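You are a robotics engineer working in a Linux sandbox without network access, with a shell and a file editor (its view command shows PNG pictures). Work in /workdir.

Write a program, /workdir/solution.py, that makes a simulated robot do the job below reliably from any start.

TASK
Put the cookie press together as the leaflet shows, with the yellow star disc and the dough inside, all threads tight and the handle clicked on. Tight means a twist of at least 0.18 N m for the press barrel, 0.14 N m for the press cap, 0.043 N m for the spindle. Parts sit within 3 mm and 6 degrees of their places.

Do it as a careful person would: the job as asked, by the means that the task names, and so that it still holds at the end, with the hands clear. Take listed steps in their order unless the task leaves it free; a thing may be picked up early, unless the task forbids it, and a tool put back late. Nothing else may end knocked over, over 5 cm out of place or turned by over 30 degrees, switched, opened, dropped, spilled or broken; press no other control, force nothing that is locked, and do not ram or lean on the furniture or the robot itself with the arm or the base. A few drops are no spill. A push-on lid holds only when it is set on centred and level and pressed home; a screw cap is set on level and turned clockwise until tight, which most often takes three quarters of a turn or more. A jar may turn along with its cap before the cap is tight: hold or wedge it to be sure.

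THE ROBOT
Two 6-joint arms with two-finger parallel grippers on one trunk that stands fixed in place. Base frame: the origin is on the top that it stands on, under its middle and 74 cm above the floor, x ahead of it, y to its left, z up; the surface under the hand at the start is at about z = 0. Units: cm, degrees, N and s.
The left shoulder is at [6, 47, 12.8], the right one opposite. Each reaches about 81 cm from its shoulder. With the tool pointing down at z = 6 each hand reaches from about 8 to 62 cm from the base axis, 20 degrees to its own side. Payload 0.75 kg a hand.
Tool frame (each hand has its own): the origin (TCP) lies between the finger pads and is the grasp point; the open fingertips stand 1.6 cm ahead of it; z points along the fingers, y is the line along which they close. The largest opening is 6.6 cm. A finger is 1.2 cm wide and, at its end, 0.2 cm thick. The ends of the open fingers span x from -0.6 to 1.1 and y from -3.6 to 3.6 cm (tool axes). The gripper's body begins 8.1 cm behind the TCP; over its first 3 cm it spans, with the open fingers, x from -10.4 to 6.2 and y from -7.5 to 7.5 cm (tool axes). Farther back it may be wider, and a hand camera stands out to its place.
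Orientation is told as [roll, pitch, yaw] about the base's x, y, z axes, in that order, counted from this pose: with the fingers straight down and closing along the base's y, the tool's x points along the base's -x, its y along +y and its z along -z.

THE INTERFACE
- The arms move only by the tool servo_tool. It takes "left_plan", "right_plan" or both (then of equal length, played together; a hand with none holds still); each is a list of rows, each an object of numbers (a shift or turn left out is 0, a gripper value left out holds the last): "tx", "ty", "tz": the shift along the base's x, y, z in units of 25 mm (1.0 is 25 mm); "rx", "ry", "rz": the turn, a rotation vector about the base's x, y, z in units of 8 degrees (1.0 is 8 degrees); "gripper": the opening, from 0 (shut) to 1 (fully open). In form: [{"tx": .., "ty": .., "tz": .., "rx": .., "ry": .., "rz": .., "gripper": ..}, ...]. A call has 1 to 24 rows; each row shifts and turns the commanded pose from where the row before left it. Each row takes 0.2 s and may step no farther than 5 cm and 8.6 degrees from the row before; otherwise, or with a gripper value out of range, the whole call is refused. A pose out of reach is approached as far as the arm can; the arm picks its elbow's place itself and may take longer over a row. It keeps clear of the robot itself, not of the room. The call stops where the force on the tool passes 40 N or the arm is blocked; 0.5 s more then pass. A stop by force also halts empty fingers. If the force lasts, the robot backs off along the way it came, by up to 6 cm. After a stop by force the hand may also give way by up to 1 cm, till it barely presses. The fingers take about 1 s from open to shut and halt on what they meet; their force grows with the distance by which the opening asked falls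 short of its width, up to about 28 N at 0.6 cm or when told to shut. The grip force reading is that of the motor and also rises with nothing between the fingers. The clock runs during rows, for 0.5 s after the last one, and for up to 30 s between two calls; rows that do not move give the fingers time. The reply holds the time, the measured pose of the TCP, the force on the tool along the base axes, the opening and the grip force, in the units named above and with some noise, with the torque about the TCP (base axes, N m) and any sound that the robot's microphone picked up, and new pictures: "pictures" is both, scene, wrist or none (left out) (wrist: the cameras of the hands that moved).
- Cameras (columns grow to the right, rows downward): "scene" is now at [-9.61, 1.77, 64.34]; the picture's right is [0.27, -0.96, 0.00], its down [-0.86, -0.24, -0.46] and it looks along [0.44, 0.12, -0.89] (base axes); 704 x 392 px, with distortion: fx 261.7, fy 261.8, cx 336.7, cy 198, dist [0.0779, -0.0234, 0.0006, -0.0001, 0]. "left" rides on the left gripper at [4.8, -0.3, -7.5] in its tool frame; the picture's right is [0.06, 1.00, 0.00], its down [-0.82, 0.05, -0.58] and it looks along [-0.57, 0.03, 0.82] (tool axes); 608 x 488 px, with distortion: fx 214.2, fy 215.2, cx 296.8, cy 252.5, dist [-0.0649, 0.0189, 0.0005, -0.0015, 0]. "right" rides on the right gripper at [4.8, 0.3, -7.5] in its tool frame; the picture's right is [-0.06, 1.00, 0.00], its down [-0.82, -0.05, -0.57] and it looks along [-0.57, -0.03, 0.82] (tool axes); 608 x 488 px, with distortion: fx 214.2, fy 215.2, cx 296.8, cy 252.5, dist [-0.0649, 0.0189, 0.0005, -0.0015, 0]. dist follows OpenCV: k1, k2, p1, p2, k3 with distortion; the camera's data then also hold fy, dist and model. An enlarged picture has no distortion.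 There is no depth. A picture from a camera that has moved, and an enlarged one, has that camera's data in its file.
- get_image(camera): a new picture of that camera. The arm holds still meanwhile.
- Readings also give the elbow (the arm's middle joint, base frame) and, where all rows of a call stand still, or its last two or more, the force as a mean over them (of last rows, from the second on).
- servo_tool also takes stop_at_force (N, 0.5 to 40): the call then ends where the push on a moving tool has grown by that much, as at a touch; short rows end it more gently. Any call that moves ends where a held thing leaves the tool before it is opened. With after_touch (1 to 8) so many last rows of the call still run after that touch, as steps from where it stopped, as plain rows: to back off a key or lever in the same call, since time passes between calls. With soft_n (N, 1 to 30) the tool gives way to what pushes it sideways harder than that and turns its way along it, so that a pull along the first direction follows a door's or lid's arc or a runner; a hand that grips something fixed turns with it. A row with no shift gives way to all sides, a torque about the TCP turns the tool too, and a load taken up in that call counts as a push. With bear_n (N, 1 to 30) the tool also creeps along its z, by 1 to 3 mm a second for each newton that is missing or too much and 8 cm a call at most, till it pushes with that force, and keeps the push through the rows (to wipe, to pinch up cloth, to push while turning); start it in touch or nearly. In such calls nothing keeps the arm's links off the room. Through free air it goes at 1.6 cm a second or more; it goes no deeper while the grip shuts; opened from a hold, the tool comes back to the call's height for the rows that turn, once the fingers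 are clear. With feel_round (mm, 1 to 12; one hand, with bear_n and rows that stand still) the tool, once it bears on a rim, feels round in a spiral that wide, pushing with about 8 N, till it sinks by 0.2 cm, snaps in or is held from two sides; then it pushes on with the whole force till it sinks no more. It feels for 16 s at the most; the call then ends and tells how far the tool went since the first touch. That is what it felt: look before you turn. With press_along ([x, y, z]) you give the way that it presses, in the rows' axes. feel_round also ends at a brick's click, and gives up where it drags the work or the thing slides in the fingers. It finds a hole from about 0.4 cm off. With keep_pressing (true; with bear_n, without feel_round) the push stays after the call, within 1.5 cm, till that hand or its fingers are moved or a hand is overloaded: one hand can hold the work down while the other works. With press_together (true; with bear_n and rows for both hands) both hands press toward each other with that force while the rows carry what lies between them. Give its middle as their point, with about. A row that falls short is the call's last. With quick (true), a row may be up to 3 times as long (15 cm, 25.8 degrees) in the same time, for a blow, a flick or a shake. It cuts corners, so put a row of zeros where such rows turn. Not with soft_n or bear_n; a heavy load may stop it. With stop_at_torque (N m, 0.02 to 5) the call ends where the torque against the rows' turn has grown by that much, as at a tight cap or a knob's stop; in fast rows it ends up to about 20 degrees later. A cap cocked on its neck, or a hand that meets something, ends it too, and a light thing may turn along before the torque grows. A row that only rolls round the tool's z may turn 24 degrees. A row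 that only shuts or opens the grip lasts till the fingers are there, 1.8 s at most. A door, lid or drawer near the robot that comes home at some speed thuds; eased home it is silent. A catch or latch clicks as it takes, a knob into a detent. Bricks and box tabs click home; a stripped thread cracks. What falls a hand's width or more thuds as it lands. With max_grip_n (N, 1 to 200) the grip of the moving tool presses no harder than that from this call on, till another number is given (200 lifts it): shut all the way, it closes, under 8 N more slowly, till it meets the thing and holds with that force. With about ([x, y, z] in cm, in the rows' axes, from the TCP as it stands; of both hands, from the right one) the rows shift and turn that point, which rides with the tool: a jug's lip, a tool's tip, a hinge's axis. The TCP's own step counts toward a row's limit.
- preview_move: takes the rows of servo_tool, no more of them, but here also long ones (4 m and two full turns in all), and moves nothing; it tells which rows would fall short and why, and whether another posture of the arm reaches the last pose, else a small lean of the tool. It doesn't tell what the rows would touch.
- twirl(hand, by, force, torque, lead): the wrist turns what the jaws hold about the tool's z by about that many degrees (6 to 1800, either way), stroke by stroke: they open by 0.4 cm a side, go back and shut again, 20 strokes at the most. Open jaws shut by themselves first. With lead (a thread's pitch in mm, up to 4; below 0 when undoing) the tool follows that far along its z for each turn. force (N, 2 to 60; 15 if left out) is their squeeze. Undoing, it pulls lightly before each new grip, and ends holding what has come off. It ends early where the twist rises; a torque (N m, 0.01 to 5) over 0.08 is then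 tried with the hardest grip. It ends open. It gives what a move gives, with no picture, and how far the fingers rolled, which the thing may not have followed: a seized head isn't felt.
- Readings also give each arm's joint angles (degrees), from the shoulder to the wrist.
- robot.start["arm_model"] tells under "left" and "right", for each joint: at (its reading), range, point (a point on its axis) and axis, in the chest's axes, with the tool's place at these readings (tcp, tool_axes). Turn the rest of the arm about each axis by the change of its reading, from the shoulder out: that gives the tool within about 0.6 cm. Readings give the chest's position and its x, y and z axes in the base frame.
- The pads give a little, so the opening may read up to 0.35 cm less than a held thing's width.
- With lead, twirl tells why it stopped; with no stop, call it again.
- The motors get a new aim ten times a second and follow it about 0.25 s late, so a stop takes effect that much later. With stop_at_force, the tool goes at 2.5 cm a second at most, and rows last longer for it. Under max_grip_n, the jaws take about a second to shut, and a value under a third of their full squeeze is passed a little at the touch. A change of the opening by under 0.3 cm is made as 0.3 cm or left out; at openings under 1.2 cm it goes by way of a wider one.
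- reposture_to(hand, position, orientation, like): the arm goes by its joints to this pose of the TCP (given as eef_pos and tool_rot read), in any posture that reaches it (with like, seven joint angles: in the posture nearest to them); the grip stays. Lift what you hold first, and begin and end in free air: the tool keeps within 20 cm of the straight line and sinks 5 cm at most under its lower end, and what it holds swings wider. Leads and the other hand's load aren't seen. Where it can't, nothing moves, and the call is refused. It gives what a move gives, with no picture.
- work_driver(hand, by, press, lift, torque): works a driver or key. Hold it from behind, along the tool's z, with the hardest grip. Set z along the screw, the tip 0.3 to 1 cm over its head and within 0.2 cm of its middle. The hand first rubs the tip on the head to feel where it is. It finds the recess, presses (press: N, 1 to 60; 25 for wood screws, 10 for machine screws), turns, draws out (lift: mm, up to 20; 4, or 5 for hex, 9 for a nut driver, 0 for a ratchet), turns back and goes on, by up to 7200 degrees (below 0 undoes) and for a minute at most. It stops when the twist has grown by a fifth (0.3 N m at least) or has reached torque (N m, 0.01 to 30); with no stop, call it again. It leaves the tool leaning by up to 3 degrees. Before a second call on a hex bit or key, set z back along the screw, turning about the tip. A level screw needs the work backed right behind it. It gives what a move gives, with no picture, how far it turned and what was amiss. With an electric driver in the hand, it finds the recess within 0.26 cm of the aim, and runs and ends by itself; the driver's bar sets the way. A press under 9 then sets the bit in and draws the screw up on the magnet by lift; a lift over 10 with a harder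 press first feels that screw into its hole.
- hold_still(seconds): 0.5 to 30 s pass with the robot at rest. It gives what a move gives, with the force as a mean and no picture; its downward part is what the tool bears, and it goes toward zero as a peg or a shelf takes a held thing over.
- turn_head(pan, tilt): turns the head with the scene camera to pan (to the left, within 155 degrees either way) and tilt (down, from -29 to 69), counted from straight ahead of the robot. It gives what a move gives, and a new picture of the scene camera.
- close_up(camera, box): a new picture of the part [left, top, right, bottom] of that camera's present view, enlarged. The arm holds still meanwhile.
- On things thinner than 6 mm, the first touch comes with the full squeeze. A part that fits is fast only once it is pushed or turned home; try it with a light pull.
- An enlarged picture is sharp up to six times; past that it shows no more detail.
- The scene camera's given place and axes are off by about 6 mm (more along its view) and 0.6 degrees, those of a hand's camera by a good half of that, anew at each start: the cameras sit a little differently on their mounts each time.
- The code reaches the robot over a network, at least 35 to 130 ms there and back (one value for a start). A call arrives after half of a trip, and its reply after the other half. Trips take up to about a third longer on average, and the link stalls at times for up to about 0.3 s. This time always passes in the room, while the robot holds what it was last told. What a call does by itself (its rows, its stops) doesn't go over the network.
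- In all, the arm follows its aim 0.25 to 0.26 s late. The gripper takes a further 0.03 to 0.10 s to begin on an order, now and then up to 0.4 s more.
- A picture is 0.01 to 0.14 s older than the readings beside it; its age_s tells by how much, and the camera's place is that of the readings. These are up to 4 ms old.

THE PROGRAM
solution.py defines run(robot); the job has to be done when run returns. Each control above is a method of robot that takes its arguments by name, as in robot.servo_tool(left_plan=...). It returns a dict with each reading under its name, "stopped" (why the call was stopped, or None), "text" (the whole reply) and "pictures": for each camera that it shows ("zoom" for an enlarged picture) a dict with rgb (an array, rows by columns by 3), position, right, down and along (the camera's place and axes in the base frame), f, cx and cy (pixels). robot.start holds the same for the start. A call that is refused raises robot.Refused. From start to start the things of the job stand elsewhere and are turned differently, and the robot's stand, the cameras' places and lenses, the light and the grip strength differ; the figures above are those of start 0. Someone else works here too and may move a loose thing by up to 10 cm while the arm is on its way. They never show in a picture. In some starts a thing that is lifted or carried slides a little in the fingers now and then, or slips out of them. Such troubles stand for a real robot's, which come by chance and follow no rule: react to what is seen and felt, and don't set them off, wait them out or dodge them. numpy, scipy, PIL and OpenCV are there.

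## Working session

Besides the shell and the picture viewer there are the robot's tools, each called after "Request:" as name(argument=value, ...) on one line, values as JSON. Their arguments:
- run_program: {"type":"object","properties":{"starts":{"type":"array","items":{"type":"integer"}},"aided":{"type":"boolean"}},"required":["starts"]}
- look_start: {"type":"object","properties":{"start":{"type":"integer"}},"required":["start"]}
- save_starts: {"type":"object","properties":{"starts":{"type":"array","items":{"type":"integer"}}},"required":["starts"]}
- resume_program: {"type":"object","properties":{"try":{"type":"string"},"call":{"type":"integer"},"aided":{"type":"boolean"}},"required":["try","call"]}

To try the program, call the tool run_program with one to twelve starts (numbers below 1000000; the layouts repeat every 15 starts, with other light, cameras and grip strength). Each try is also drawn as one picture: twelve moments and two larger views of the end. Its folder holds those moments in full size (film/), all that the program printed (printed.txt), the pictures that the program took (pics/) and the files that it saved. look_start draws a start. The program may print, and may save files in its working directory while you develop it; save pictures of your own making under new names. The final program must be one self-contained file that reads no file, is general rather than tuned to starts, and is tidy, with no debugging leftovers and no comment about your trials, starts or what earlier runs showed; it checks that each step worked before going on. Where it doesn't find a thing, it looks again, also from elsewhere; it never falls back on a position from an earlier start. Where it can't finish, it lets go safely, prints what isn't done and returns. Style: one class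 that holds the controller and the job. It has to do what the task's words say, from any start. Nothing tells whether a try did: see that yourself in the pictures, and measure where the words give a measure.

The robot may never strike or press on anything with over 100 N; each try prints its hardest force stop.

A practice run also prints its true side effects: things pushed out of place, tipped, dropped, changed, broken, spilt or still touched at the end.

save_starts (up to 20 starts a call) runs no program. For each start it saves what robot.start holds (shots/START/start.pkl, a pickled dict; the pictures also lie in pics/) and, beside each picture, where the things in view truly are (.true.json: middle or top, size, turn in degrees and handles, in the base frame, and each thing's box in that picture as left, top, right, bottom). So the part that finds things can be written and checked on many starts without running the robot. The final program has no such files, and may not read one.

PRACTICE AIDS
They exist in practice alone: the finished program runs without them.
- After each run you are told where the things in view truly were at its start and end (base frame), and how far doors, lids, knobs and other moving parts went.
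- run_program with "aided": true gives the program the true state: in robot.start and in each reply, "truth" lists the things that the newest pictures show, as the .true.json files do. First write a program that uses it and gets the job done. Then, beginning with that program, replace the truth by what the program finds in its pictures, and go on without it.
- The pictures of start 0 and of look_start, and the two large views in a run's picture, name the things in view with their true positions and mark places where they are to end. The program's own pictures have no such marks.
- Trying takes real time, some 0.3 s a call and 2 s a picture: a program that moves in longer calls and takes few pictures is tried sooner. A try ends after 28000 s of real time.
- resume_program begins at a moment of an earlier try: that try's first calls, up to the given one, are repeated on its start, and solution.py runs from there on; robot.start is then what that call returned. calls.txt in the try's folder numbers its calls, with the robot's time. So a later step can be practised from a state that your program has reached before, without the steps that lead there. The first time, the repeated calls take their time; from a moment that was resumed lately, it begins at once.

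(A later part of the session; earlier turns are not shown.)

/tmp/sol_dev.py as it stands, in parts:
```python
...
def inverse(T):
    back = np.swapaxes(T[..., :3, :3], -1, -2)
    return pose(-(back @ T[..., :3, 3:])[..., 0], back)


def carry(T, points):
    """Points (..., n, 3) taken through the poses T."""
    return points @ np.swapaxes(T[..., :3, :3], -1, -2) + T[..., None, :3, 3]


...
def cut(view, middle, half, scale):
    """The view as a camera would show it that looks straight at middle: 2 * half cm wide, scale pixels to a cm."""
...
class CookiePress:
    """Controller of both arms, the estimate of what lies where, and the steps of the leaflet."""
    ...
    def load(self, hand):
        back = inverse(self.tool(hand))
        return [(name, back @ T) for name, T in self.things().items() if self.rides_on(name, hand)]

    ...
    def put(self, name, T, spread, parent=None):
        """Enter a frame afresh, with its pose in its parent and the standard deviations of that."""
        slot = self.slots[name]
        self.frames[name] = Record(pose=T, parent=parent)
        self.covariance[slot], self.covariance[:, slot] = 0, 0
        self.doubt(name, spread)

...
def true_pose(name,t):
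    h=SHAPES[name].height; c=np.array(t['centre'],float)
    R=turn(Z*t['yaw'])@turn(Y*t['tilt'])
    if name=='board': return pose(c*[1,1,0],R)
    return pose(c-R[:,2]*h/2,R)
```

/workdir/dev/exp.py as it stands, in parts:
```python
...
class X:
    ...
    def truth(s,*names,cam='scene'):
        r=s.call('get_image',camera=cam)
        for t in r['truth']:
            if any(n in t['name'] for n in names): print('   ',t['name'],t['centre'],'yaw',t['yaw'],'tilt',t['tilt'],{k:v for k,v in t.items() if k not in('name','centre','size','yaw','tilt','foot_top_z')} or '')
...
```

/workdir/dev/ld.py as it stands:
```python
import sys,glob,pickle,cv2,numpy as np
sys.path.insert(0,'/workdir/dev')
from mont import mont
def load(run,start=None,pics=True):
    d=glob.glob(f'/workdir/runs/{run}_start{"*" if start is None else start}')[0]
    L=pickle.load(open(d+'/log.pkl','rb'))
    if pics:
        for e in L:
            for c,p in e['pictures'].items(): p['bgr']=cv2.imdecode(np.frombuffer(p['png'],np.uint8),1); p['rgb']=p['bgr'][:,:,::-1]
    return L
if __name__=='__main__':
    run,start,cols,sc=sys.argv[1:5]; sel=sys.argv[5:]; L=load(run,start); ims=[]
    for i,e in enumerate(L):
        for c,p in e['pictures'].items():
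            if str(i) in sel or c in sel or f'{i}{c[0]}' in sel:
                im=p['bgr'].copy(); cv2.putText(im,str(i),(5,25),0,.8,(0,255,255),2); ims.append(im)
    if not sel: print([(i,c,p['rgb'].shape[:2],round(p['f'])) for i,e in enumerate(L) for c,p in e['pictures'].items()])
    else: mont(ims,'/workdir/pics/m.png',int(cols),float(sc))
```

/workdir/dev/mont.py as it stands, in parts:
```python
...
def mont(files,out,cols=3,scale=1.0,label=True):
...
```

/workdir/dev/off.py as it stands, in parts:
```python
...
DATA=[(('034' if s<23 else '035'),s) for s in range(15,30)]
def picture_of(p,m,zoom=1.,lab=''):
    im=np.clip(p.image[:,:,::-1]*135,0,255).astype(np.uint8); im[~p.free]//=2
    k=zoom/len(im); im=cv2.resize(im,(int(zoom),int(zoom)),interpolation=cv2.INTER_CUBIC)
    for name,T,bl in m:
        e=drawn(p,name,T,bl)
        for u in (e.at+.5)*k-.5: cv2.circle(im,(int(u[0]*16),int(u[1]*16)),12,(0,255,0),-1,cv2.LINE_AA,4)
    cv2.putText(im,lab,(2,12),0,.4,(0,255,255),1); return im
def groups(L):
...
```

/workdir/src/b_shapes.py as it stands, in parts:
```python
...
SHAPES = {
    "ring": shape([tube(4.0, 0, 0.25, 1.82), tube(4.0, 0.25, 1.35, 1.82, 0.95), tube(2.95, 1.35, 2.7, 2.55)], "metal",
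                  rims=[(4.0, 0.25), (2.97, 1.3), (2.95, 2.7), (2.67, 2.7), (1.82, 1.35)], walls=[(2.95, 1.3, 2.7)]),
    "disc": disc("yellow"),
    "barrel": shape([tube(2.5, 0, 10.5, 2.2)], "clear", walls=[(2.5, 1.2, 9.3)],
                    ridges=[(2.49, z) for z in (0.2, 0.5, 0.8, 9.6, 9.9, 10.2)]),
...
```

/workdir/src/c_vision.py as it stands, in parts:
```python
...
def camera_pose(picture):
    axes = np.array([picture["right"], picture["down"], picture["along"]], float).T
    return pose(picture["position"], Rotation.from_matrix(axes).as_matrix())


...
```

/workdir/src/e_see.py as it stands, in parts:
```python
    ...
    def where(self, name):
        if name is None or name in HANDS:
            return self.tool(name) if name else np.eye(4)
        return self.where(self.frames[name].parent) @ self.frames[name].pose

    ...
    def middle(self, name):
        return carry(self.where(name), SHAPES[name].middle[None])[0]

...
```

```bash
cd /workdir; cat src/e_see.py; cat dev/harness.py; cat dev/off.py; cat dev/e6.py
```

```text
    # ---- what lies where: a tree of frames, with one Kalman filter over them and the joints' offsets

    def put(self, name, T, spread, parent=None):
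        """Enter a frame afresh, with its pose in its parent and the standard deviations of that."""
        slot = self.slots[name]
        self.frames[name] = Record(pose=T, parent=parent)
        self.covariance[slot], self.covariance[:, slot] = 0, 0
        self.doubt(name, spread)

    def doubt(self, name, spread):
        self.covariance[self.slots[name], self.slots[name]] += np.diag(np.square(spread))

    def where(self, name):
        if name is None or name in HANDS:
            return self.tool(name) if name else np.eye(4)
        return self.where(self.frames[name].parent) @ self.frames[name].pose

    def things(self):
        return {name: self.where(name) for name in self.frames if name in SHAPES}

    def middle(self, name):
        return carry(self.where(name), SHAPES[name].middle[None])[0]

    def rides_on(self, name, bearer):
        while name in self.frames and name != bearer:
            name = self.frames[name].parent
        return name == bearer

    def sway(self, name, point):
        """How a point that rides on a frame shifts and turns with each entry of the filter's state."""
        if name is None:
            return np.zeros((6, len(self.covariance)))
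        parent = None if name in HANDS else self.frames[name].parent
        own = jacobian(name, self.joints(name)) if name in HANDS else np.kron(np.eye(2), self.where(parent)[:3, :3])
        J = self.sway(parent, point)
        J[:, self.slots[name]] += lever(point - self.where(name)[:3, 3]) @ own
        return J

    def correct(self, J, information, pull):
        """Take in a measurement of J times the state's error."""
        gain = self.covariance @ J.T @ np.linalg.inv(information @ J @ self.covariance @ J.T + np.eye(len(J)))
        change = gain @ pull
        self.covariance -= gain @ information @ J @ self.covariance
        self.covariance = (self.covariance + self.covariance.T) / 2
        for hand, arm in self.arms.items():
            arm.offsets += change[self.slots[hand]]
        for name, frame in self.frames.items():
            frame.pose = moved(frame.pose, change[self.slots[name]])

    # ---- looking

    def look(self, camera):
        if camera in HANDS:
            arm = self.arms[camera]
            self.doubt(camera, 0.06 * np.sqrt(np.minimum(np.abs(self.reading(camera) - arm.seen_at) / 20, 1)))
            arm.seen_at = self.reading(camera)
        return view_of(camera, self.call("get_image", camera=camera)["pictures"][camera])

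    def enlarge(self, view, points):
        """Add to a view a sharper picture of the part that shows these points."""
        whole = view.pictures[0]
        places = pixels(whole, carry(inverse(self.where(CAMERAS[view.camera])), points))
        low, high = np.maximum(places.min(0), 0), np.minimum(places.max(0), whole["rgb"].shape[1::-1])
        if (high - low).min() > 12:
            box = [int(edge) for edge in (*low, *high)]
            add_detail(view, self.call("close_up", camera=view.camera, box=box)["pictures"]["zoom"])

    def blockers(self, frame, name):
        back = inverse(frame)
        return [(other, back @ T) for other, T in self.things().items() if other != name]

    def match(self, view, name):
        """Fit a thing to a view, as far from its estimate as the filter allows; None if too little of it shows."""
        looks, camera, middle = SHAPES[name], self.where(CAMERAS[view.camera]), self.middle(name)
        ahead = carry(inverse(camera), middle[None])[0]
        if ahead[2] < 0.45 * norm(ahead):
            return None
        J = self.sway(name, middle) - self.sway(CAMERAS[view.camera], middle)
        wander = np.sqrt(np.linalg.eigvalsh(J[:3] @ self.covariance @ J[:3].T)[-1])
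        size = looks.size * norm(ahead) / max(norm(ahead) - looks.size, 0.6 * norm(ahead))
        rough = cut(view, ahead, size + 3.5 * wander + 0.8, min(9, 80 / looks.size))
        frame = camera @ rough.frame
        J = np.kron(np.eye(2), frame[:3, :3].T) @ J
        T, blockers, prior = inverse(frame) @ self.where(name), self.blockers(frame, name), J @ self.covariance @ J.T
        if scores(rough, name, T, blockers, square(0))[1][0] < 0.25:
            return None
        step = locate(rough, name, T, blockers, prior)
        fine = cut(view, ahead, size + norm(step[:2]) + 1, np.clip(1.3 * rough.sharpness, 10, 24) * rough.scale / 9)
        fine.image = blur(fine.image, 0.8)
        slips = [0, -THREAD_PITCH, THREAD_PITCH] if looks.ridges else [0]
        fits = [fit(fine, name, T, blockers, prior, step + np.r_[slip * T[:3, 2], 0, 0, 0]) for slip in slips]
        step, information, pull, share = max(fits, key=lambda result: result[3])
        T = moved_about(T, step, rough.depth * Z)
        score, seen = scores(rough, name, T, blockers, square(0))
        across = np.hypot(0.015, 0.15 / rough.sharpness) * 9 / rough.scale
        floor = np.diag(np.square([across, across, 0.012 * rough.depth, 1, 1, 0.5]))
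        soften = np.linalg.inv(np.eye(6) + information @ floor)
        information, pull = soften @ information, soften @ pull
        left = pull - information @ prior @ np.linalg.solve(information @ prior + np.eye(6), pull)
        return Record(J=J, information=information, pull=pull, score=score[0], share=share, seen=seen[0],
                      surprise=left @ prior @ left, pose=frame @ T, patch=fine, T=T, blockers=blockers)

    def sightings(self, view, name, rests):
        """Poses on the table at which a thing seems to lie, in one of the given ways, the likeliest first."""
        looks, camera, found = SHAPES[name], self.where(CAMERAS[view.camera]), []
        scale, half = (8, 13) if looks.size < 8 else (2, 45)
        shifts = square(4.3 * scale, max(1, scale // 4))
        for cell in TABLE_CELLS:
            ahead = carry(inverse(camera), cell[None])[0]
            if ahead[2] < 0.5 * norm(ahead):
                continue
            if (*cell, scale) not in view.patches:
                view.patches[*cell, scale] = cut(view, ahead, half, scale)
            patch = view.patches[*cell, scale]
            frame = camera @ patch.frame
            blockers = self.blockers(frame, name)
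            near = (patch.centre + shifts).T[::-1]
            if blur(cues(patch, looks.colour)[1], scale / 2)[tuple(near)].max() < 0.3 and looks.size < 8:
                continue
            for rest in rests:
                T = shifted(rest, cell * [1, 1, 0])
                score, seen = scores(patch, name, inverse(frame) @ T, blockers, shifts)
                best = (score * (seen > 0.3)).argmax()
                middle = carry(T, looks.middle[None])[0]
                spot = spots(patch, carry(inverse(frame), middle[None])[0]) + shifts[best]
                ray = frame[:3, :3] @ np.r_[(spot - patch.centre) / scale, patch.depth]
                place = frame[:3, 3] + ray * (middle[2] - frame[2, 3]) / ray[2]
                found.append((score[best] * (seen[best] > 0.3), shifted(T, place - middle)))
        kept = []
        for score, T in sorted(found, key=lambda entry: -entry[0]):
            if score < 0.15 or len(kept) == 5:
                break
            ends = carry(T, np.array([looks.middle]))
            same = any(norm(ends - carry(K, looks.middle[None])) < 1.5 and abs(tilt_of(K) - tilt_of(T)) < 5 for K in kept)
            if not same and not self.overlaps(name, T):
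                kept.append(T)
        return kept

    def overlaps(self, name, T):
        """Whether a thing at T would lie inside another one, or behind the leaflet."""
        body, others = carry(T, flesh(name)), ROBOT_BODY | self.things()
        inside = [(distance(other, carry(inverse(P), body)) < -0.4).mean() for other, P in others.items() if other != name]
        hidden = shaded(body, self.where(CAMERAS["scene"])[:3, 3], [(n, P) for n, P in others.items() if n != name])
        return max(inside) > 0.25 or hidden.mean() > 0.8

    def find(self, view, name, rests):
        """Search the table for a thing and enter it; tells whether it was found."""
        best = None
        for T in self.sightings(view, name, rests):
            spread = [0.5, 0.5, 0.03, 0.2, 0.2, 6]
            self.put(name, T, spread)
            if SHAPES[name].ridges:
                self.enlarge(view, carry(T, 1.25 * (hull(name) - SHAPES[name].middle) + SHAPES[name].middle))
            seen = self.match(view, name)
            if seen:
                self.put(name, seen.pose, spread)
                seen = self.match(view, name)
            self.trace(name, T, seen)
            if seen and (not best or seen.score + seen.share > best.score + best.share):
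                best = seen
            if best and SHAPES[name].ridges and best.share > 0.6:
                break
        self.frames.pop(name, None)
        if not best or best.score < 0.25 or best.share < 0.4:
            return False
        self.put(name, best.pose, [0.3, 0.3, 0.03, 0.2, 0.2, 2])
        seen = self.match(view, name)
        self.doubt(name, [4, 4, 0, 0, 0, 10])
        self.correct(seen.J, seen.information, seen.pull)
        return True

    def trace(self, *a):
        pass


# ======== dev harness
import pickle, sys, time, traceback
np.set_printoptions(precision=2, suppress=True, linewidth=170)
TN={'press foot ring':'ring','star disc':'disc','dough log':'dough','piston':'piston','press barrel':'barrel','press cap':'cap','spindle':'spindle','press handle':'handle','leaflet':'leaflet','spindle block':'block','ribbon disc':'blue disc','flower disc':'green disc','disc board':'board','dough saucer':'saucer'}
class Proxy:
    def __init__(s,robot):
        s._r=robot; s.log=[]; s.Refused=robot.Refused; s.truth={}; s.start=s.rec('start',{},robot.start)
    def rec(s,name,kw,r):
        d={k:v for k,v in r.items() if k!='pictures'}; d['pictures']={}
        for c,p in (r.get('pictures') or {}).items():
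            d['pictures'][c]={k:v for k,v in p.items() if k!='rgb'}; d['pictures'][c]['png']=cv2.imencode('.png',np.ascontiguousarray(p['rgb'][:,:,::-1]))[1].tobytes()
        for t in r.get('truth') or []: s.truth[TN.get(t['name'],t['name'])]=t
        d['name']=name; d['kw']=kw; s.log.append(d)
        return {k:v for k,v in r.items() if k!='truth'}
    def __getattr__(s,name):
        def f(**kw):
            try: r=getattr(s._r,name)(**kw)
            except s.Refused as e:
                s.log.append(dict(name=name,kw=kw,refused=str(e),pictures={})); print('  #%d REFUSED'%(len(s.log)-1),name,e); raise
            known=('time_s','left_','right_','chest','head pan','left joints','right joints','stops so far')
            ex=[l for l in r['text'].split('\n') if l.strip() and not l.startswith(known) and 'times; it has' not in l and l!='taken']
            if ex and name!='preview_move': print('  #%d %s:'%(len(s.log),name),' | '.join(ex)[:200])
            return s.rec(name,kw,r)
        return f
    def save(s): pickle.dump(s.log,open('log.pkl','wb'))
def true_pose(name,t):
    h=SHAPES[name].height; c=np.array(t['centre'],float)
    R=turn(Z*t['yaw'])@turn(Y*t['tilt'])
    if name=='board': return pose(c*[1,1,0],R)
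    return pose(c-R[:,2]*h/2,R)
import sys,glob,time
from ld import *
src=''.join(open(f).read() for f in sorted(glob.glob('/workdir/src/*.py')))+open('/workdir/dev/harness.py').read()
open('/tmp/sol_dev.py','w').write(src); exec(compile(src,'/tmp/sol_dev.py','exec'))
DATA=[(('034' if s<23 else '035'),s) for s in range(15,30)]
def picture_of(p,m,zoom=1.,lab=''):
    im=np.clip(p.image[:,:,::-1]*135,0,255).astype(np.uint8); im[~p.free]//=2
    k=zoom/len(im); im=cv2.resize(im,(int(zoom),int(zoom)),interpolation=cv2.INTER_CUBIC)
    for name,T,bl in m:
        e=drawn(p,name,T,bl)
        for u in (e.at+.5)*k-.5: cv2.circle(im,(int(u[0]*16),int(u[1]*16)),12,(0,255,0),-1,cv2.LINE_AA,4)
    cv2.putText(im,lab,(2,12),0,.4,(0,255,255),1); return im
def groups(L):
    G=[]; last=None; truth={}
    for i,e in enumerate(L):
        if 'left_eef_pos' in e: last=e
        for t in e.get('truth') or []: truth[TN[t['name']]]=t
        for c,p in e['pictures'].items():
            if c=='zoom': add_detail(G[-1].view,p)
            elif i>0: G.append(Record(i=i,view=view_of(c,p),last=last,truth=dict(truth)))
    return G
from off import *
def err(n,T,t):
    P=true_pose(n,t); m=SHAPES[n].middle[None]; d=(carry(T,m)-carry(P,m))[0]; k=0 if n in('handle','leaflet') else 2
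    return d,np.degrees(np.arccos(min(1,abs(T[:3,k]@P[:3,k]))))
CookiePress.enlarge=lambda *a:None
for r,s in DATA[int(sys.argv[1])::int(sys.argv[2])]:
    L=load(r,s); G=groups(L); c=CookiePress(Record(start=L[0])); g=G[0]; t0=time.time(); o=''; tr=[]
    c.trace=lambda n,T,m: tr.append((m.score,m.share,m.pose) if m else (0,0,T))
    truth={}
    for x in G[::-1]: truth|=x.truth
    c.put('scene camera',camera_pose(g.view.pictures[0]),[.6,.6,.8,.6,.6,.6])
    for n,rests in(('leaflet',resting('leaflet',yaws=range(-130,-49,8))),('disc',resting('disc',0,2.2)),('green disc',resting('disc',0,2.2)),('blue disc',resting('disc',0,2.2)),('saucer',resting('saucer')),
        ('cap',resting('cap')),('handle',resting('handle')),('ring',resting('ring')),('block',resting('block')),('piston',resting('piston')),
        ('dough',resting('dough')+resting('dough',0,.6)+resting('dough',90)),('barrel',resting('barrel',90)+resting('barrel'))):
        tr.clear(); t1=time.time(); ok=c.find(g.view,n,rests)
        tr.sort(key=lambda x:-x[0]-x[1]); oth=[x for x in tr if norm(carry(x[2],SHAPES[n].middle[None])-carry(tr[0][2],SHAPES[n].middle[None]))>1]
        o+=' %s %s'%(n[:3],'%.0f/%.0f'%(tr[0][0]*100,tr[0][1]*100) if tr else '-')+('[%.0f/%.0f]'%(oth[0][0]*100,oth[0][1]*100) if oth and oth[0][0]>.25 else '')
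        if not ok: o+=' MISS'
        elif n in truth:
            d,a=err(n,c.where(n),truth[n])
            if norm(d)>2.2 or a>3: o+=' ERR(%s %.0f)'%(d,a)
        if n=='disc' and ok: c.put('board',pose(true_pose('board',truth['board'])[:3,3]*0+c.middle('disc')*[1,1,0],turn(Z*truth.get('board',{'yaw':90})['yaw'])),[.1]*6) if 'board' in truth else 0
    print(s,'%.0fs'%(time.time()-t0),o,flush=True)
```

```bash
cd /workdir; cat dev/exp.py
```

```text
import numpy as np, pickle, cv2
from types import SimpleNamespace as NS
from scipy.spatial.transform import Rotation as Rot
np.set_printoptions(precision=2,suppress=True,linewidth=160)
DOWN=np.diag([-1.,1.,-1.]); JI=[0,1,3,4,5,6]; UP=np.array([0,0,1.])
def turn(v): return cv2.Rodrigues(np.radians(np.asarray(v,float)))[0]
def turn_of(R): return Rot.from_matrix(R).as_rotvec(degrees=True)
def rpy(*a): return Rot.from_euler('xyz',a,degrees=True).as_matrix()@DOWN
def down(yaw): return rpy(0,0,yaw)
BAND=np.array([.3,1.0,.8,.45,.35,.3])
OFF={'left':[-0.25,-0.19,0.12,-0.33,0.26,-1.6],'right':[0.95,0.14,-0.06,-1.07,-0.94,-1.39]}
class X:
    def __init__(s,robot):
        s.r=robot; s.last=robot.start; s.log=[]; s.arm={}; s.T={}
        AM=robot.start.get('arm_model') or ARM_MODEL
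        for h in('left','right'):
            m=AM[h]; ax=np.array(m['axis'])[JI]; u,_,vt=np.linalg.svd(np.array(m['tool_axes']).T); ch=np.array([0,0,12.8])
            s.arm[h]=NS(ax=ax/np.linalg.norm(ax,axis=1)[:,None],pt=np.array(m['point'])[JI]+ch,q0=np.array(m['at'])[JI],p0=np.array(m['tcp'])+ch,R0=u@vt,off=np.array(OFF[h]))
            s.resync(h)
            if robot.start['time_s']<0.05:
                a=s.arm[h]; p=np.array(robot.start[h+'_eef_pos'])+[0,0,.4]; a.c=s.ik(h,p,DOWN,a.c); a.lag+=a.c-s.q(h)
        s.rec('start',{},robot.start)
    def resync(s,h):
        a=s.arm[h]; a.c=s.q(h); a.lag=np.array([-BAND/2,BAND/2]); a.goal=s.pose(h)
    def rec(s,name,kw,r):
        d={k:v for k,v in r.items() if k!='pictures'}; d['pictures']={}
        for c,p in (r.get('pictures') or {}).items():
            d['pictures'][c]={k:v for k,v in p.items() if k!='rgb'}; d['pictures'][c]['png']=cv2.imencode('.png',np.ascontiguousarray(p['rgb'][:,:,::-1]))[1].tobytes()
        for t in r.get('truth') or []: s.T[t['name']]=t
        d['name']=name; d['kw']=kw; s.log.append(d)
    def call(s,name,**kw):
        r=getattr(s.r,name)(**kw)
        if 'left_eef_pos' in r: s.last=r
        s.rec(name,kw,r)
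        known=('time_s','left_','right_','chest','head pan','left joints','right joints')
        ex=[l for l in r['text'].split('\n') if l.strip() and not l.startswith(known) and 'times; it has' not in l and l!='taken']
        if ex or r.get('stopped'): print('  #%d %s:'%(len(s.log)-1,name),r.get('stopped'),' | '.join(ex)[:600])
        if 'out of reach' in r['text'] or 'passed its limit' in r['text']: raise RuntimeError('guard')
        return r
    def save(s): pickle.dump(s.log,open('log.pkl','wb'))
    def fk(s,h,q,full=False):
        a=s.arm[h]; R=np.eye(3); t=np.zeros(3); P=[];A=[]
        for ax,p,d in zip(a.ax,a.pt,q-a.q0):
            P.append(R@p+t); A.append(R@ax); Rj=turn(ax*d); t=R@(p-Rj@p)+t; R=R@Rj
        return (R@a.p0+t,R@a.R0,np.array(P),np.array(A)) if full else (R@a.p0+t,R@a.R0)
    def ik(s,h,p,R,q):
        q=np.array(q,float)
        for i in range(40):
            p1,R1,P,A=s.fk(h,q,True); e=np.r_[p-p1,turn_of(R@R1.T)]
            if np.abs(e).max()<1e-3: return q
            J=np.vstack([np.cross(A,p1-P).T*np.pi/180,A.T]); d=np.linalg.solve(J.T@J+1e-4*np.eye(6),J.T@e); q+=d*min(1,25/np.abs(d).max())
        raise RuntimeError('ik %s'%p)
    def q(s,h): return s.ik(h,np.array(s.last[h+'_eef_pos']),rpy(*s.last[h+'_tool_rot']),np.array(s.last[h+'_joint angles'])[JI])
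    def pose(s,h): return s.fk(h,s.q(h)+s.arm[h].off)
    def rows(s,h,c):
        a=s.arm[h]; p0,Ra=s.fk(h,a.c); p1,Rb=s.fk(h,c); d=p1-p0; w=turn_of(Rb@Ra.T); a.c=c
        n=int(max(np.linalg.norm(d)/4.8,np.linalg.norm(w)/8.5))+1
        return [dict(zip(('tx','ty','tz','rx','ry','rz'),map(float,[*(d/n/2.5),*(w/n/8)]))) for _ in range(n)]
    def play(s,h,rows,**kw):
        a=s.arm[h]; q0=s.q(h); pic=kw.pop('pictures',None)
        while rows:
            r=s.call('servo_tool',**{h+'_plan':rows[:24]},**kw,**({'pictures':pic} if pic and len(rows)<=24 else {})); rows=rows[24:]
            if r['stopped']: s.resync(h); return r
        return r
    def go(s,h,p=None,R=None,step=3.,tstep=7.,g=None,learn=True,**kw):
        a=s.arm[h]; p0,Ra=a.goal; p=p0 if p is None else np.asarray(p,float); R=Ra if R is None else R
        w=turn_of(R@Ra.T); n=int(max(np.linalg.norm(p-p0)/step,np.linalg.norm(w)/tstep))+1
        m0=q=s.q(h); rows=[]; way=np.zeros(6); lag=a.c-q
        for k in range(1,n+1):
            qn=s.ik(h,p0+(p-p0)*k/n,turn(w*k/n)@Ra,q+a.off)-a.off; d=qn-q
            mv=np.abs(d)>0.1; way=np.where(mv,np.sign(d),way); q=np.where(mv,qn,q)
            lag=np.where(way>0,a.lag[1],np.where(way<0,a.lag[0],lag))
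            rows+=s.rows(h,q+lag)
        if g is not None: rows[0]['gripper']=g
        a.goal=(p,R)
        r=s.play(h,rows+[{}],**kw)
        if not r['stopped'] and learn: s.learn(h,m0,way)
        return r
    def learn(s,h,m0,way):
        a=s.arm[h]; m=s.q(h); lag=a.c-m
        for j in np.nonzero(way)[0]:
            i=int(way[j]>0); moved=(m[j]-m0[j])*way[j]>0.04 or abs(m[j]-m0[j])>1
            a.lag[i,j]=lag[j]+(0 if moved else way[j]*BAND[j]*0.15)
            if moved: a.lag[1-i,j]=lag[j]-way[j]*BAND[j]*0.8
    def nudge(s,h,p,R,**kw):
        a=s.arm[h]; m0=s.q(h); p1,R1,P,A=s.fk(h,m0+a.off,True); a.goal=(np.asarray(p,float),R)
        W=np.array([1,1,.7,.12,.12,.03]); J=np.vstack([np.cross(A,p1-P).T*np.pi/180,A.T])*W[:,None]; e=np.r_[p-p1,turn_of(R@R1.T)]*W
        free=np.ones(6,bool); lag=a.c-m0
        while True:
            dq=np.zeros(6); dq[free]=np.linalg.lstsq(J[:,free],e,rcond=None)[0]
            slack=np.abs(np.where(dq>0,a.lag[1],a.lag[0])-lag)
            need=np.array([.025,.04,.04,.3,.06,.5])+slack*np.array([.05,.25,.2,.5,.3,.5])
            worth=np.where(free,np.abs(dq)/need,9)
            if worth.min()>=1: break
            free[worth.argmin()]=False
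            if not free.any(): return s.last
        way=np.sign(dq); c=np.where(way>0,m0+dq+a.lag[1],np.where(way<0,m0+dq+a.lag[0],a.c))
        r=s.play(h,s.rows(h,c),**kw)
        if not r['stopped']: s.learn(h,m0,way)
        return r
    def creep(s,h,p,R=None,step=0.4,tol=0.06,v=False):
        p0,Ra=s.arm[h].goal; p=np.asarray(p,float); R=Ra if R is None else R; n=int(np.linalg.norm(p-p0)/step)+1; E=[]
        for k in range(1,n+1):
            s.nudge(h,p0+(p-p0)*k/n,R); E.append(s.err(h)[0])
        for i in range(4):
            if np.linalg.norm(s.err(h)[0]*[1,1,.5])<tol: break
            s.nudge(h,p,R); E.append(s.err(h)[0])
        E=np.array(E); print('  creep',h,p,'xy max %.2f'%np.hypot(E[:,0],E[:,1]).max(),*s.err(h))
    def err(s,h):
        p,R=s.pose(h); g=s.arm[h].goal; return p-g[0],turn_of(R@g[1].T)
    def settle(s,h,p=None,R=None,tol=0.06,n=8,**kw):
        s.go(h,p,R,**kw)
        for i in range(n):
            e,w=s.err(h)
            if np.linalg.norm(e)<tol and np.linalg.norm(w)<tol*8: break
            s.go(h)
        print('  settle',h,s.arm[h].goal[0],'n',i,*s.err(h))
    def grip(s,h,g,force=None,**kw):
        if force: kw['max_grip_n']=force
        r=s.play(h,[{'gripper':g},{}],**kw); print('  grip',g,r[h+'_gripper_width'],r[h+'_grip_force']); return r
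    def show(s,h,tag=''):
        p,R=s.pose(h); r=s.last
        print(tag,'#%d'%(len(s.log)-1),h,'p',p,'e',*s.err(h),'j6 %.1f'%s.q(h)[5],'F',r[h+'_contact_force'],'T',r[h+'_wrist_torque'],'w',r[h+'_gripper_width'],r[h+'_grip_force'])
    def truth(s,*names,cam='scene'):
        r=s.call('get_image',camera=cam)
        for t in r['truth']:
            if any(n in t['name'] for n in names): print('   ',t['name'],t['centre'],'yaw',t['yaw'],'tilt',t['tilt'],{k:v for k,v in t.items() if k not in('name','centre','size','yaw','tilt','foot_top_z')} or '')
    def at(s,n): return np.array(s.T[n]['centre'],float)
    def zoom(s,cam,P,size):
        p=s.call('get_image',camera=cam)['pictures'][cam]
        q=(np.array(P)-p['position'])@np.array([p['right'],p['down'],p['along']]).T
        x,y=q[:2]/q[2]; r2=x*x+y*y; d=1+p['dist'][0]*r2+p['dist'][1]*r2*r2
        u,v=p['f']*x*d+p['cx'],p['f']*y*d+p['cy']; h=size/2*p['f']/q[2]; H,W=p['rgb'].shape[:2]
        return s.call('close_up',camera=cam,box=[int(b) for b in (max(0,u-h),max(0,v-h),min(W,u+h),min(H,v+h))])
def frame(z,x):
    z=np.array(z,float); z/=np.linalg.norm(z); x=np.array(x,float); x-=z*(x@z); x/=np.linalg.norm(x); return np.c_[x,np.cross(z,x),z]
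def run(robot):
    x=X(robot)
    try: job(x)
    finally: x.save()
ARM_MODEL={'left': {'at': [10.22, -16.58, 0.0, 93.43, -0.11, 103.99, 10.17], 'range': [[-175.0, 175.0], [-104.0, 70.0], [0.0, 0.0], [2.0, 178.0], [-175.0, 175.0], [-105.0, 126.0], [-175.0, 175.0]], 'point': [[6.0, 47.0, -4.8], [6.0, 47.0, 0.0], [6.0, 47.0, 0.0], [3.19, 47.51, 30.46], [22.36, 44.05, 35.0], [31.94, 42.32, 37.28], [31.8, 42.37, 26.8]], 'axis': [[0.0, 0.0, -1.0], [0.1773, 0.9841, 0.0], [0.0, 0.0, 0.0], [0.1773, 0.9841, 0.0], [-0.9584, 0.1727, -0.2274], [0.1769, 0.9842, 0.0019], [0.0142, -0.0045, 0.9999]], 'slides': [False, False, False, False, False, False, False], 'tcp': [31.67, 42.41, 17.3], 'tool_axes': [[-0.9999, -0.0004, 0.0134], [-0.0004, 1.0, 0.0045], [-0.0134, 0.0045, -0.9999]]}, 'right': {'at': [0.14, -3.83, 0.0, 99.3, -0.09, 85.41, 0.13], 'range': [[-175.0, 175.0], [-104.0, 70.0], [0.0, 0.0], [2.0, 178.0], [-175.0, 175.0], [-105.0, 126.0], [-175.0, 175.0]], 'point': [[6.0, -47.0, -4.8], [6.0, -47.0, 0.0], [6.0, -47.0, 0.0], [9.94, -46.99, 30.33], [29.85, -46.94, 28.43], [39.8, -46.92, 27.47], [39.64, -46.94, 17.0]], 'axis': [[0.0, 0.0, 1.0], [-0.0024, 1.0, 0.0], [0.0, 0.0, 0.0], [-0.0024, 1.0, 0.0], [0.9954, 0.0024, -0.0954], [-0.0025, 1.0, -0.0016], [-0.0154, -0.0016, -0.9999]], 'slides': [False, False, False, False, False, False, False], 'tcp': [39.5, -46.95, 7.5], 'tool_axes': [[-0.9999, 0.0005, 0.0146], [0.0005, 1.0, -0.0017], [-0.0146, -0.0016, -0.9999]]}}
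def jmove(x,h,c,step=5,still=1,**kw):
    a=x.arm[h]; c0=a.c.copy(); n=int(np.abs(c-c0).max()/step)+1; rows=[]
    for k in range(1,n+1): rows+=x.rows(h,c0+(c-c0)*k/n)
    return x.play(h,rows+[{}]*still,**kw)
def roll(x,h,deg,step=23,dz=0,still=0,**kw):
    """clockwise from above > 0"""
    a=x.arm[h]; n=int(abs(deg)/step+.999); p,R=x.fk(h,a.c); w=R[:,2]*deg/n/8
    row=dict(rx=w[0],ry=w[1],rz=w[2]); 
    if dz: row['tz']=dz/n/2.5
    r=x.call('servo_tool',**{h+'_plan':[row]*n+[{}]*still},**kw); a.c[5]-=deg*SG[h]
    if dz: a.c=x.ik(h,p+UP*dz,turn(R[:,2]*deg)@R,a.c)
    a.goal=(a.goal[0]+UP*dz,turn(-UP*deg)@a.goal[1]); return r
def shift(x,h,d,still=2,n=1,**kw):
    a=x.arm[h]; p,R=x.fk(h,a.c); d=np.array(d,float); a.c=x.ik(h,p+d,R,a.c); d=d/2.5/n
    return x.call('servo_tool',**{h+'_plan':[dict(tx=d[0],ty=d[1],tz=d[2])]*n+[{}]*still},**kw)
def twist(x,h): return -float(np.array(x.last[h+'_wrist_torque'])@rpy(*x.last[h+'_tool_rot'])[:,2])
def resume(x,h,c):
    a=x.arm[h]; a.c=np.array(c[0]); a.lag=np.array(c[1]); a.goal=(np.array(c[2]),np.array(c[3]))
def mark(x):
    open("mark.txt","a").write("MARK %d %s\n"%(len(x.log)-1,{h:[np.round(v,5).tolist() for v in (a.c,a.lag,*a.goal)] for h,a in x.arm.items()})); print("mark",len(x.log)-1)
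def yaw_for(x,h,p,j6):
    q=x.ik(h,np.array(p,float),down(0),x.q(h)*[1,1,1,1,1,0]); return j6-q[5]*SG[h]
def rel(x,a,b):
    x.call('get_image',camera='scene'); A,B=x.T[a],x.T[b]
    print('     ',a,A['centre'],A['yaw'],A['tilt'],'|',B['centre'],B['yaw'],B['tilt'],'rel',(A['yaw']-B['yaw']+180)%360-180)
def brief(x,h,tag=''):
    p,R=x.pose(h); r=x.last
    print(tag,'#%d'%(len(x.log)-1),p,'tilt',R[:2,2]*57.3,'j6 %.0f'%x.q(h)[5],'F',r[h+'_contact_force'],'tw %.2f'%twist(x,h),'w',r[h+'_gripper_width'])

def pick(x,h,name,z,R,force,width,above=2.5,high=16,opening=1,step=.5):
    for k in range(3):
        x.truth(name); c=x.at(name); x.go(h,(c[0],c[1],high),R,g=opening); x.go(h,(c[0],c[1],z+above)); x.truth(name)
        if np.linalg.norm(x.at(name)-c)>.3: x.go(h,(c[0],c[1],high)); continue
        x.creep(h,(c[0],c[1],z),step=step); r=x.grip(h,0,force)
        assert abs(r[h+'_gripper_width']-width)<.5
        return c
def carry(x,h,name,to,z,R=None):
    x.go(h,(*x.arm[h].goal[0][:2],z)); x.go(h,(to[0],to[1],z),R); x.truth(name); o=x.at(name)-x.pose(h)[0]; print('  in hand',o); assert np.hypot(*o[:2])<1
    return o
KP=np.array([43,265,227,10,37,10.4])
def give(x,h,F):
    p,R,P,A=x.fk(h,x.q(h)+x.arm[h].off,True); return np.degrees(np.cross(A,(p-P)/100)@np.array(F,float)/KP)
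def sink(x,h,dz):
    p,R,P,A=x.fk(h,x.q(h)+x.arm[h].off,True); J=np.vstack([np.cross(A,p-P).T*np.pi/180,A.T]); return np.linalg.solve(J,[0,0,-dz,0,0,0])
def push(x,h,n,still=2): return jmove(x,h,x.arm[h].c+give(x,h,(0,0,-n)),step=.7,still=still)
def jroll(x,h,deg,lead=0,step=8,still=0):
    a=x.arm[h]; d=sink(x,h,lead*deg/360); d[5]-=deg*SG[h]; a.goal=(a.goal[0]-UP*lead*deg/360,turn(-UP*deg)@a.goal[1]); return jmove(x,h,a.c+d,step=step,still=still)
def resume_all(x,M):
    for h,c in M.items(): resume(x,h,c)
SG={'left':1,'right':-1}
def land(x,h,p,zmin,step=.2,rise=5):
    a=x.arm[h]; z=x.pose(h)[0][2]; keep=a.lag.copy(); F=[]
    while z>zmin:
        z-=step; x.nudge(h,np.array((p[0],p[1],z)),a.goal[1]); brief(x,h); f=x.last[h+'_contact_force'][2]
        if F and f>np.median(F)+rise: break
        F.append(f); keep=a.lag.copy()
    a.lag=keep; a.goal=(x.pose(h)[0],a.goal[1])
def bear(x,h,n):
    a=x.arm[h]; c=x.q(h)+a.lag.mean(0)+give(x,h,(0,0,-n)); c[5]=a.c[5]; jmove(x,h,c,step=.7,still=2); a.goal=(x.pose(h)[0],a.goal[1])
```

```bash
cd /workdir; cat dev/collect.py dev/ld.py dev/e2.py dev/e5.py dev/mont.py mk.sh; ls runs | tail -5; ls runs/035* | head -20
```

```text
def project0(p,P):
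    q=(np.array(P)-p['position'])@np.array([p['right'],p['down'],p['along']]).T
    x,y=q[:2]/q[2]; r2=x*x+y*y; d=1+p['dist'][0]*r2+p['dist'][1]*r2*r2
    return np.array([p['f']*x*d+p['cx'],p['f']*y*d+p['cy']]),p['f']/q[2]
def down_at(hand,p,roll,tilt=(0,0,0)):
    q=solve(hand,pose(p,turn(np.array(tilt,float))@DOWN)); q[5]=roll; return q
def job(R):
    CookiePress.start_estimate=lambda s:None
    c=CookiePress(R)
    for h in HANDS: c.fold_away(h)
    p=c.call('turn_head',pan=0,tilt=69)['pictures']['scene']
    for n,t in R.truth.items():
        if n in SHAPES: c.things[n]=Record(pose=true_pose(n,t),hand=None)
    uv=np.array([project0(p,P)[0] for P in [(-10,-42,0),(-10,42,0),(44,42,5),(44,-48,5)]]); lo=np.maximum(uv.min(0),0); hi=np.minimum(uv.max(0),[704,392]); mid=(lo+hi)/2
    for a,b in ((lo[0],mid[0]),(mid[0],hi[0])):
        for u,v in ((lo[1],mid[1]),(mid[1],hi[1])): c.call('close_up',camera='scene',box=[int(a),int(u),int(b)+1,int(v)+1])
    for n in('barrel','spindle'):
        u,s=project0(p,R.truth[n]['centre']); c.call('close_up',camera='scene',box=[int(x) for x in (*(u-8*s),*(u+8*s))])
    for h,sg in(('left',1),('right',-1)):
        for P,roll,tilt in(((16,28*sg,22),-140,(0,0,0)),((14,18*sg,20),-50,(0,0,0)),((22,8*sg,20),40,(0,0,0)),((20,22*sg,20),140,(0,0,0))):
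            for dz in(0,3,6,9,12):
                q=down_at(h,np.array(P)+Z*dz,roll*sg,tilt)
                if in_range(q) and c.clearance(h,q[None],6.6)[0]>3: break
            else: print('skip',h,P); continue
            try: c.travel(h,q,3); c.call('get_image',camera=h)
            except Setback as e: print(P,e)
            if roll==40: c.call('get_image',camera='scene')
        for n in('ring','disc','barrel','dough','piston','cap','spindle','handle'):
            t=R.truth[n]; P=np.array(t['centre'],float)
            if P[1]*sg<0 : continue
            P[2]=t['foot_top_z'][1]+5.5
            Q=np.array([down_at(h,P,r) for r in range(-160,161,20)]); g=np.minimum(c.clearance(h,Q,6.6),2.6)+c.random.uniform(0,.1,len(Q)); q=Q[g.argmax()]
            if g.max()<2 or not in_range(q): print('skip',n,g.max()); continue
            if n=='barrel':
                Q=solve(h,pose(P,about(Z,t['yaw']+np.array([90,-90]))@DOWN)); g=c.clearance(h,Q,6.6)-99*~in_range(Q); q=Q[g.argmax()]
                if g.max()<2: print('skip barrel'); continue
            try: c.travel(h,q,2.5); pp=c.call('get_image',camera=h)['pictures'][h]
            except Setback as e: print(n,e); continue
            u,s=project0(pp,t['centre']); k=9 if n=='barrel' else 6; c.call('close_up',camera=h,box=[int(x) for x in (*np.maximum(u-k*s,0),*(u+k*s))])
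        c.travel(h,c.parked(h),3)
def run(robot):
    R=Proxy(robot)
    try: job(R)
    finally: R.save()
import sys,glob,pickle,cv2,numpy as np
sys.path.insert(0,'/workdir/dev')
from mont import mont
def load(run,start=None,pics=True):
    d=glob.glob(f'/workdir/runs/{run}_start{"*" if start is None else start}')[0]
    L=pickle.load(open(d+'/log.pkl','rb'))
    if pics:
        for e in L:
            for c,p in e['pictures'].items(): p['bgr']=cv2.imdecode(np.frombuffer(p['png'],np.uint8),1); p['rgb']=p['bgr'][:,:,::-1]
    return L
if __name__=='__main__':
    run,start,cols,sc=sys.argv[1:5]; sel=sys.argv[5:]; L=load(run,start); ims=[]
    for i,e in enumerate(L):
        for c,p in e['pictures'].items():
            if str(i) in sel or c in sel or f'{i}{c[0]}' in sel:
                im=p['bgr'].copy(); cv2.putText(im,str(i),(5,25),0,.8,(0,255,255),2); ims.append(im)
    if not sel: print([(i,c,p['rgb'].shape[:2],round(p['f'])) for i,e in enumerate(L) for c,p in e['pictures'].items()])
    else: mont(ims,'/workdir/pics/m.png',int(cols),float(sc))
from off import *
# calibrate each start twice, store poses per view for shape studies
out=[]
for r,s in DATA[int(sys.argv[1])::2]:
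    L=load(r,s); G=groups(L); c=CookiePress(Record(start=L[0]))
    c.put('scene camera',camera_pose(G[0].view.pictures[0]),[.6,.6,.8,.6,.6,.6])
    for n,t in G[0].truth.items():
        if n=='dough' and t['centre'][2]>4: t['centre'][2]=4.25
        c.put(n,true_pose(n,t),[.03,.03,.01,.05,.05,.5] if n not in('barrel','dough') else [.1,.1,.03,.1,.1,.5])
    for rep in range(2):
      for g in G:
        c.last=g.last
        if g.view.camera in HANDS: c.doubt(g.view.camera,[.06]*6)
        for n in('disc','green disc','blue disc','cap','saucer','block','ring','piston','handle','dough'):
            m=c.match(g.view,n) if n in c.frames else None
            if m and m.score>.4 and m.share>.5 and m.surprise<20: c.correct(m.J,m.information,m.pull)
        if rep and len(g.view.pictures)>1:
            for n in c.things():
                if n=='board': continue
                cam=c.where(CAMERAS[g.view.camera]); a=carry(inverse(cam),c.middle(n)[None])[0]
                if a[2]<.6*norm(a): continue
                p=cut(g.view,a,SHAPES[n].size+1.5,30 if n!='leaflet' else 4)
                if p.sharpness>(20 if g.view.camera in HANDS or n in('barrel','spindle') else 10) and p.free.mean()>.6:
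                    F=cam@p.frame; p.image=(np.clip(p.image,0,2.5)*100).astype(np.uint8); out.append((s,g.i,g.view.camera,n,p,inverse(F)@c.where(n)))
    print(s,c.arms['left'].offsets,c.arms['right'].offsets,flush=True)
pickle.dump(out,open('/tmp/patches%s.pkl'%sys.argv[1],'wb'))
from off import *
P=pickle.load(open('/tmp/patches0.pkl','rb'))+pickle.load(open('/tmp/patches1.pkl','rb'))
ims=[]
zs=np.arange(-.7,1.2,.02)
for which in('hand','scene'):
  for s,i,cam,n,p,T in sorted(P,key=lambda x:x[0]):
    if n!='barrel' or (cam=='scene')!=(which=='scene') or p.sharpness<20: continue
    p.image=p.image.astype(np.float32)/100
    step,*_=fit(p,n,T,[],np.diag(np.square([.1,.1,.2,1,1,1])),np.zeros(6)); T=moved_about(T,step,carry(T,SHAPES[n].middle[None])[0])
    eye=inverse(T)[:3,3]; b=np.arctan2(eye[1],eye[0]); a=b+np.radians(np.linspace(-55,55,45)); E=2.49*np.stack([np.cos(a),np.sin(a),0*a],1)
    im=np.full((130,240,3),255,np.uint8); o=[]
    for z,col in((0.2+zs,(0,0,255)),(10.2-zs,(255,0,0))):
        at=spots(p,carry(T,(E+z[:,None,None]*Z).reshape(-1,3))).reshape(len(zs),-1,2); v=sample(p.image.mean(2),at); f=sample(p.free.astype(np.float32),at).min(0)>.9
        v=v[:,f]; d=np.median(np.diff(v,axis=0),1); pr=np.r_[0,np.cumsum(d)]; pr=np.median(v-v[10:20].mean(0),1)
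        cv2.polylines(im,[np.c_[(zs+.7)*125,115-pr*250].astype(np.int32)],False,col,1,cv2.LINE_AA)
    for z in(-.3,-.2,0): cv2.line(im,(int((z+.7)*125),0),(int((z+.7)*125),130),(200,200,200))
    cv2.putText(im,'%d %s %.0f'%(s,cam,p.sharpness),(2,12),0,.4,(0,0,0),1); ims.append(im)
mont(ims,'../pics/m.png',6,1)
import sys,numpy as np,cv2
def mont(files,out,cols=3,scale=1.0,label=True):
    ims=[]
    for f in files:
        im=cv2.imread(f) if isinstance(f,str) else f
        im=cv2.resize(im,None,fx=scale,fy=scale,interpolation=cv2.INTER_AREA if scale<1 else cv2.INTER_CUBIC)
        if label and isinstance(f,str): cv2.putText(im,f.split('/')[-1][:-4],(4,14),0,0.5,(0,255,255),1)
        ims.append(im)
    H=max(i.shape[0] for i in ims); W=max(i.shape[1] for i in ims)
    rows=(len(ims)+cols-1)//cols
    M=np.zeros((rows*H,cols*W,3),np.uint8)
    for k,i in enumerate(ims): M[k//cols*H:k//cols*H+i.shape[0],k%cols*W:k%cols*W+i.shape[1]]=i
    cv2.imwrite(out,M)
if __name__=='__main__':
    mont(sys.argv[3:],'/workdir/pics/m.png',int(sys.argv[1]),float(sys.argv[2]))
#!/bin/bash
# mk.sh RUN : framework + MARK of that run + job from stdin
cat dev/exp.py > solution.py
if [ -n "$1" ]; then (echo -n "M="; grep MARK runs/$1_*/mark.txt | tail -${2:-1} | head -1 | cut -d' ' -f3-) >> solution.py; fi
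cat >> solution.py
035_start25
035_start26
035_start27
035_start28
035_start29
runs/035_start23:
calls.txt
film
film.png
log.pkl
pics
printed.txt
solution.py

runs/035_start24:
calls.txt
film
film.png
log.pkl
pics
printed.txt
solution.py

runs/035_start25:
calls.txt
```

View /workdir/start0/pics/000_scene.png

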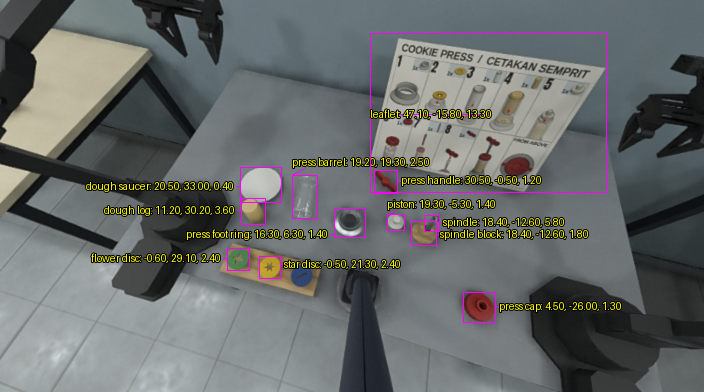

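```bash
cd /workdir/dev; cat > e7.py <<'EOF'
from off import *
ims=[]
for r,s in DATA[0:15:3]:
    L=load(r,s); G=groups(L); c=CookiePress(Record(start=L[0])); g=G[0]
    c.put('scene camera',camera_pose(g.view.pictures[0]),[.6,.6,.8,.6,.6,.6])
    for n in('leaflet','dough','barrel'): print(s,n,{k:v for k,v in g.truth[n].items() if k not in('name','box')})
    cam=c.where('scene camera'); T=true_pose('leaflet',g.truth['leaflet']); a=carry(inverse(cam),carry(T,SHAPES['leaflet'].middle[None]))[0]
    p=cut(g.view,a,34,7); F=cam@p.frame
    ims.append(picture_of(p,[('leaflet',inverse(F)@T,[])],480,str(s)))
mont(ims,'../pics/m.png',3,1)
EOF
python3 e7.py
```

```text
15 leaflet {'centre': [47.1, -15.8, 13.3], 'size': [42.0, 19.3, 26.5], 'yaw': -90.0, 'tilt': 0, 'foot_top_z': [0.0, 26.5]}
15 dough {'centre': [11.2, 30.2, 3.6], 'size': [4.0, 4.0, 7.2], 'yaw': -85.0, 'tilt': 0, 'foot_top_z': [0.0, 7.2]}
15 barrel {'centre': [19.2, 19.3, 2.5], 'size': [5.0, 5.0, 10.5], 'yaw': -171.0, 'tilt': 90, 'foot_top_z': [0.0, 5.0]}
18 leaflet {'centre': [40.5, -32.4, 13.3], 'size': [42.0, 19.3, 26.5], 'yaw': -72.0, 'tilt': 0, 'foot_top_z': [0.0, 26.5]}
18 dough {'centre': [21.5, 21.7, 2.0], 'size': [4.0, 4.0, 7.2], 'yaw': 152.0, 'tilt': 90, 'foot_top_z': [-0.7, 4.7]}
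18 barrel {'centre': [30.1, 9.2, 2.5], 'size': [5.0, 5.0, 10.5], 'yaw': -82.0, 'tilt': 90, 'foot_top_z': [0.0, 5.0]}
21 leaflet {'centre': [34.5, -29.6, 13.3], 'size': [42.0, 19.3, 26.5], 'yaw': -94.0, 'tilt': 0, 'foot_top_z': [0.0, 26.5]}
21 dough {'centre': [15.6, 22.4, 2.0], 'size': [4.0, 4.0, 7.2], 'yaw': -23.0, 'tilt': 90, 'foot_top_z': [-0.7, 4.8]}
21 barrel {'centre': [14.4, 14.2, 2.5], 'size': [5.0, 5.0, 10.5], 'yaw': -175.0, 'tilt': 90, 'foot_top_z': [0.0, 5.0]}
24 leaflet {'centre': [47.6, -21.8, 13.3], 'size': [42.0, 19.3, 26.5], 'yaw': -96.0, 'tilt': 0, 'foot_top_z': [0.0, 26.5]}
24 dough {'centre': [19.8, 33.1, 4.2], 'size': [4.0, 4.0, 7.2], 'yaw': 97.0, 'tilt': 3, 'foot_top_z': [0.4, 8.0]}
24 barrel {'centre': [22.3, 9.6, 2.5], 'size': [5.0, 5.0, 10.5], 'yaw': 96.0, 'tilt': 90, 'foot_top_z': [0.0, 5.0]}
27 leaflet {'centre': [47.6, -13.9, 13.3], 'size': [42.0, 19.3, 26.5], 'yaw': -81.0, 'tilt': 0, 'foot_top_z': [0.0, 26.5]}
27 dough {'centre': [17.6, -4.1, 3.6], 'size': [4.0, 4.0, 7.2], 'yaw': -143.0, 'tilt': 0, 'foot_top_z': [0.0, 7.2]}
27 barrel {'centre': [14.6, 21.3, 2.5], 'size': [5.0, 5.0, 10.5], 'yaw': -79.0, 'tilt': 90, 'foot_top_z': [0.0, 5.0]}
```

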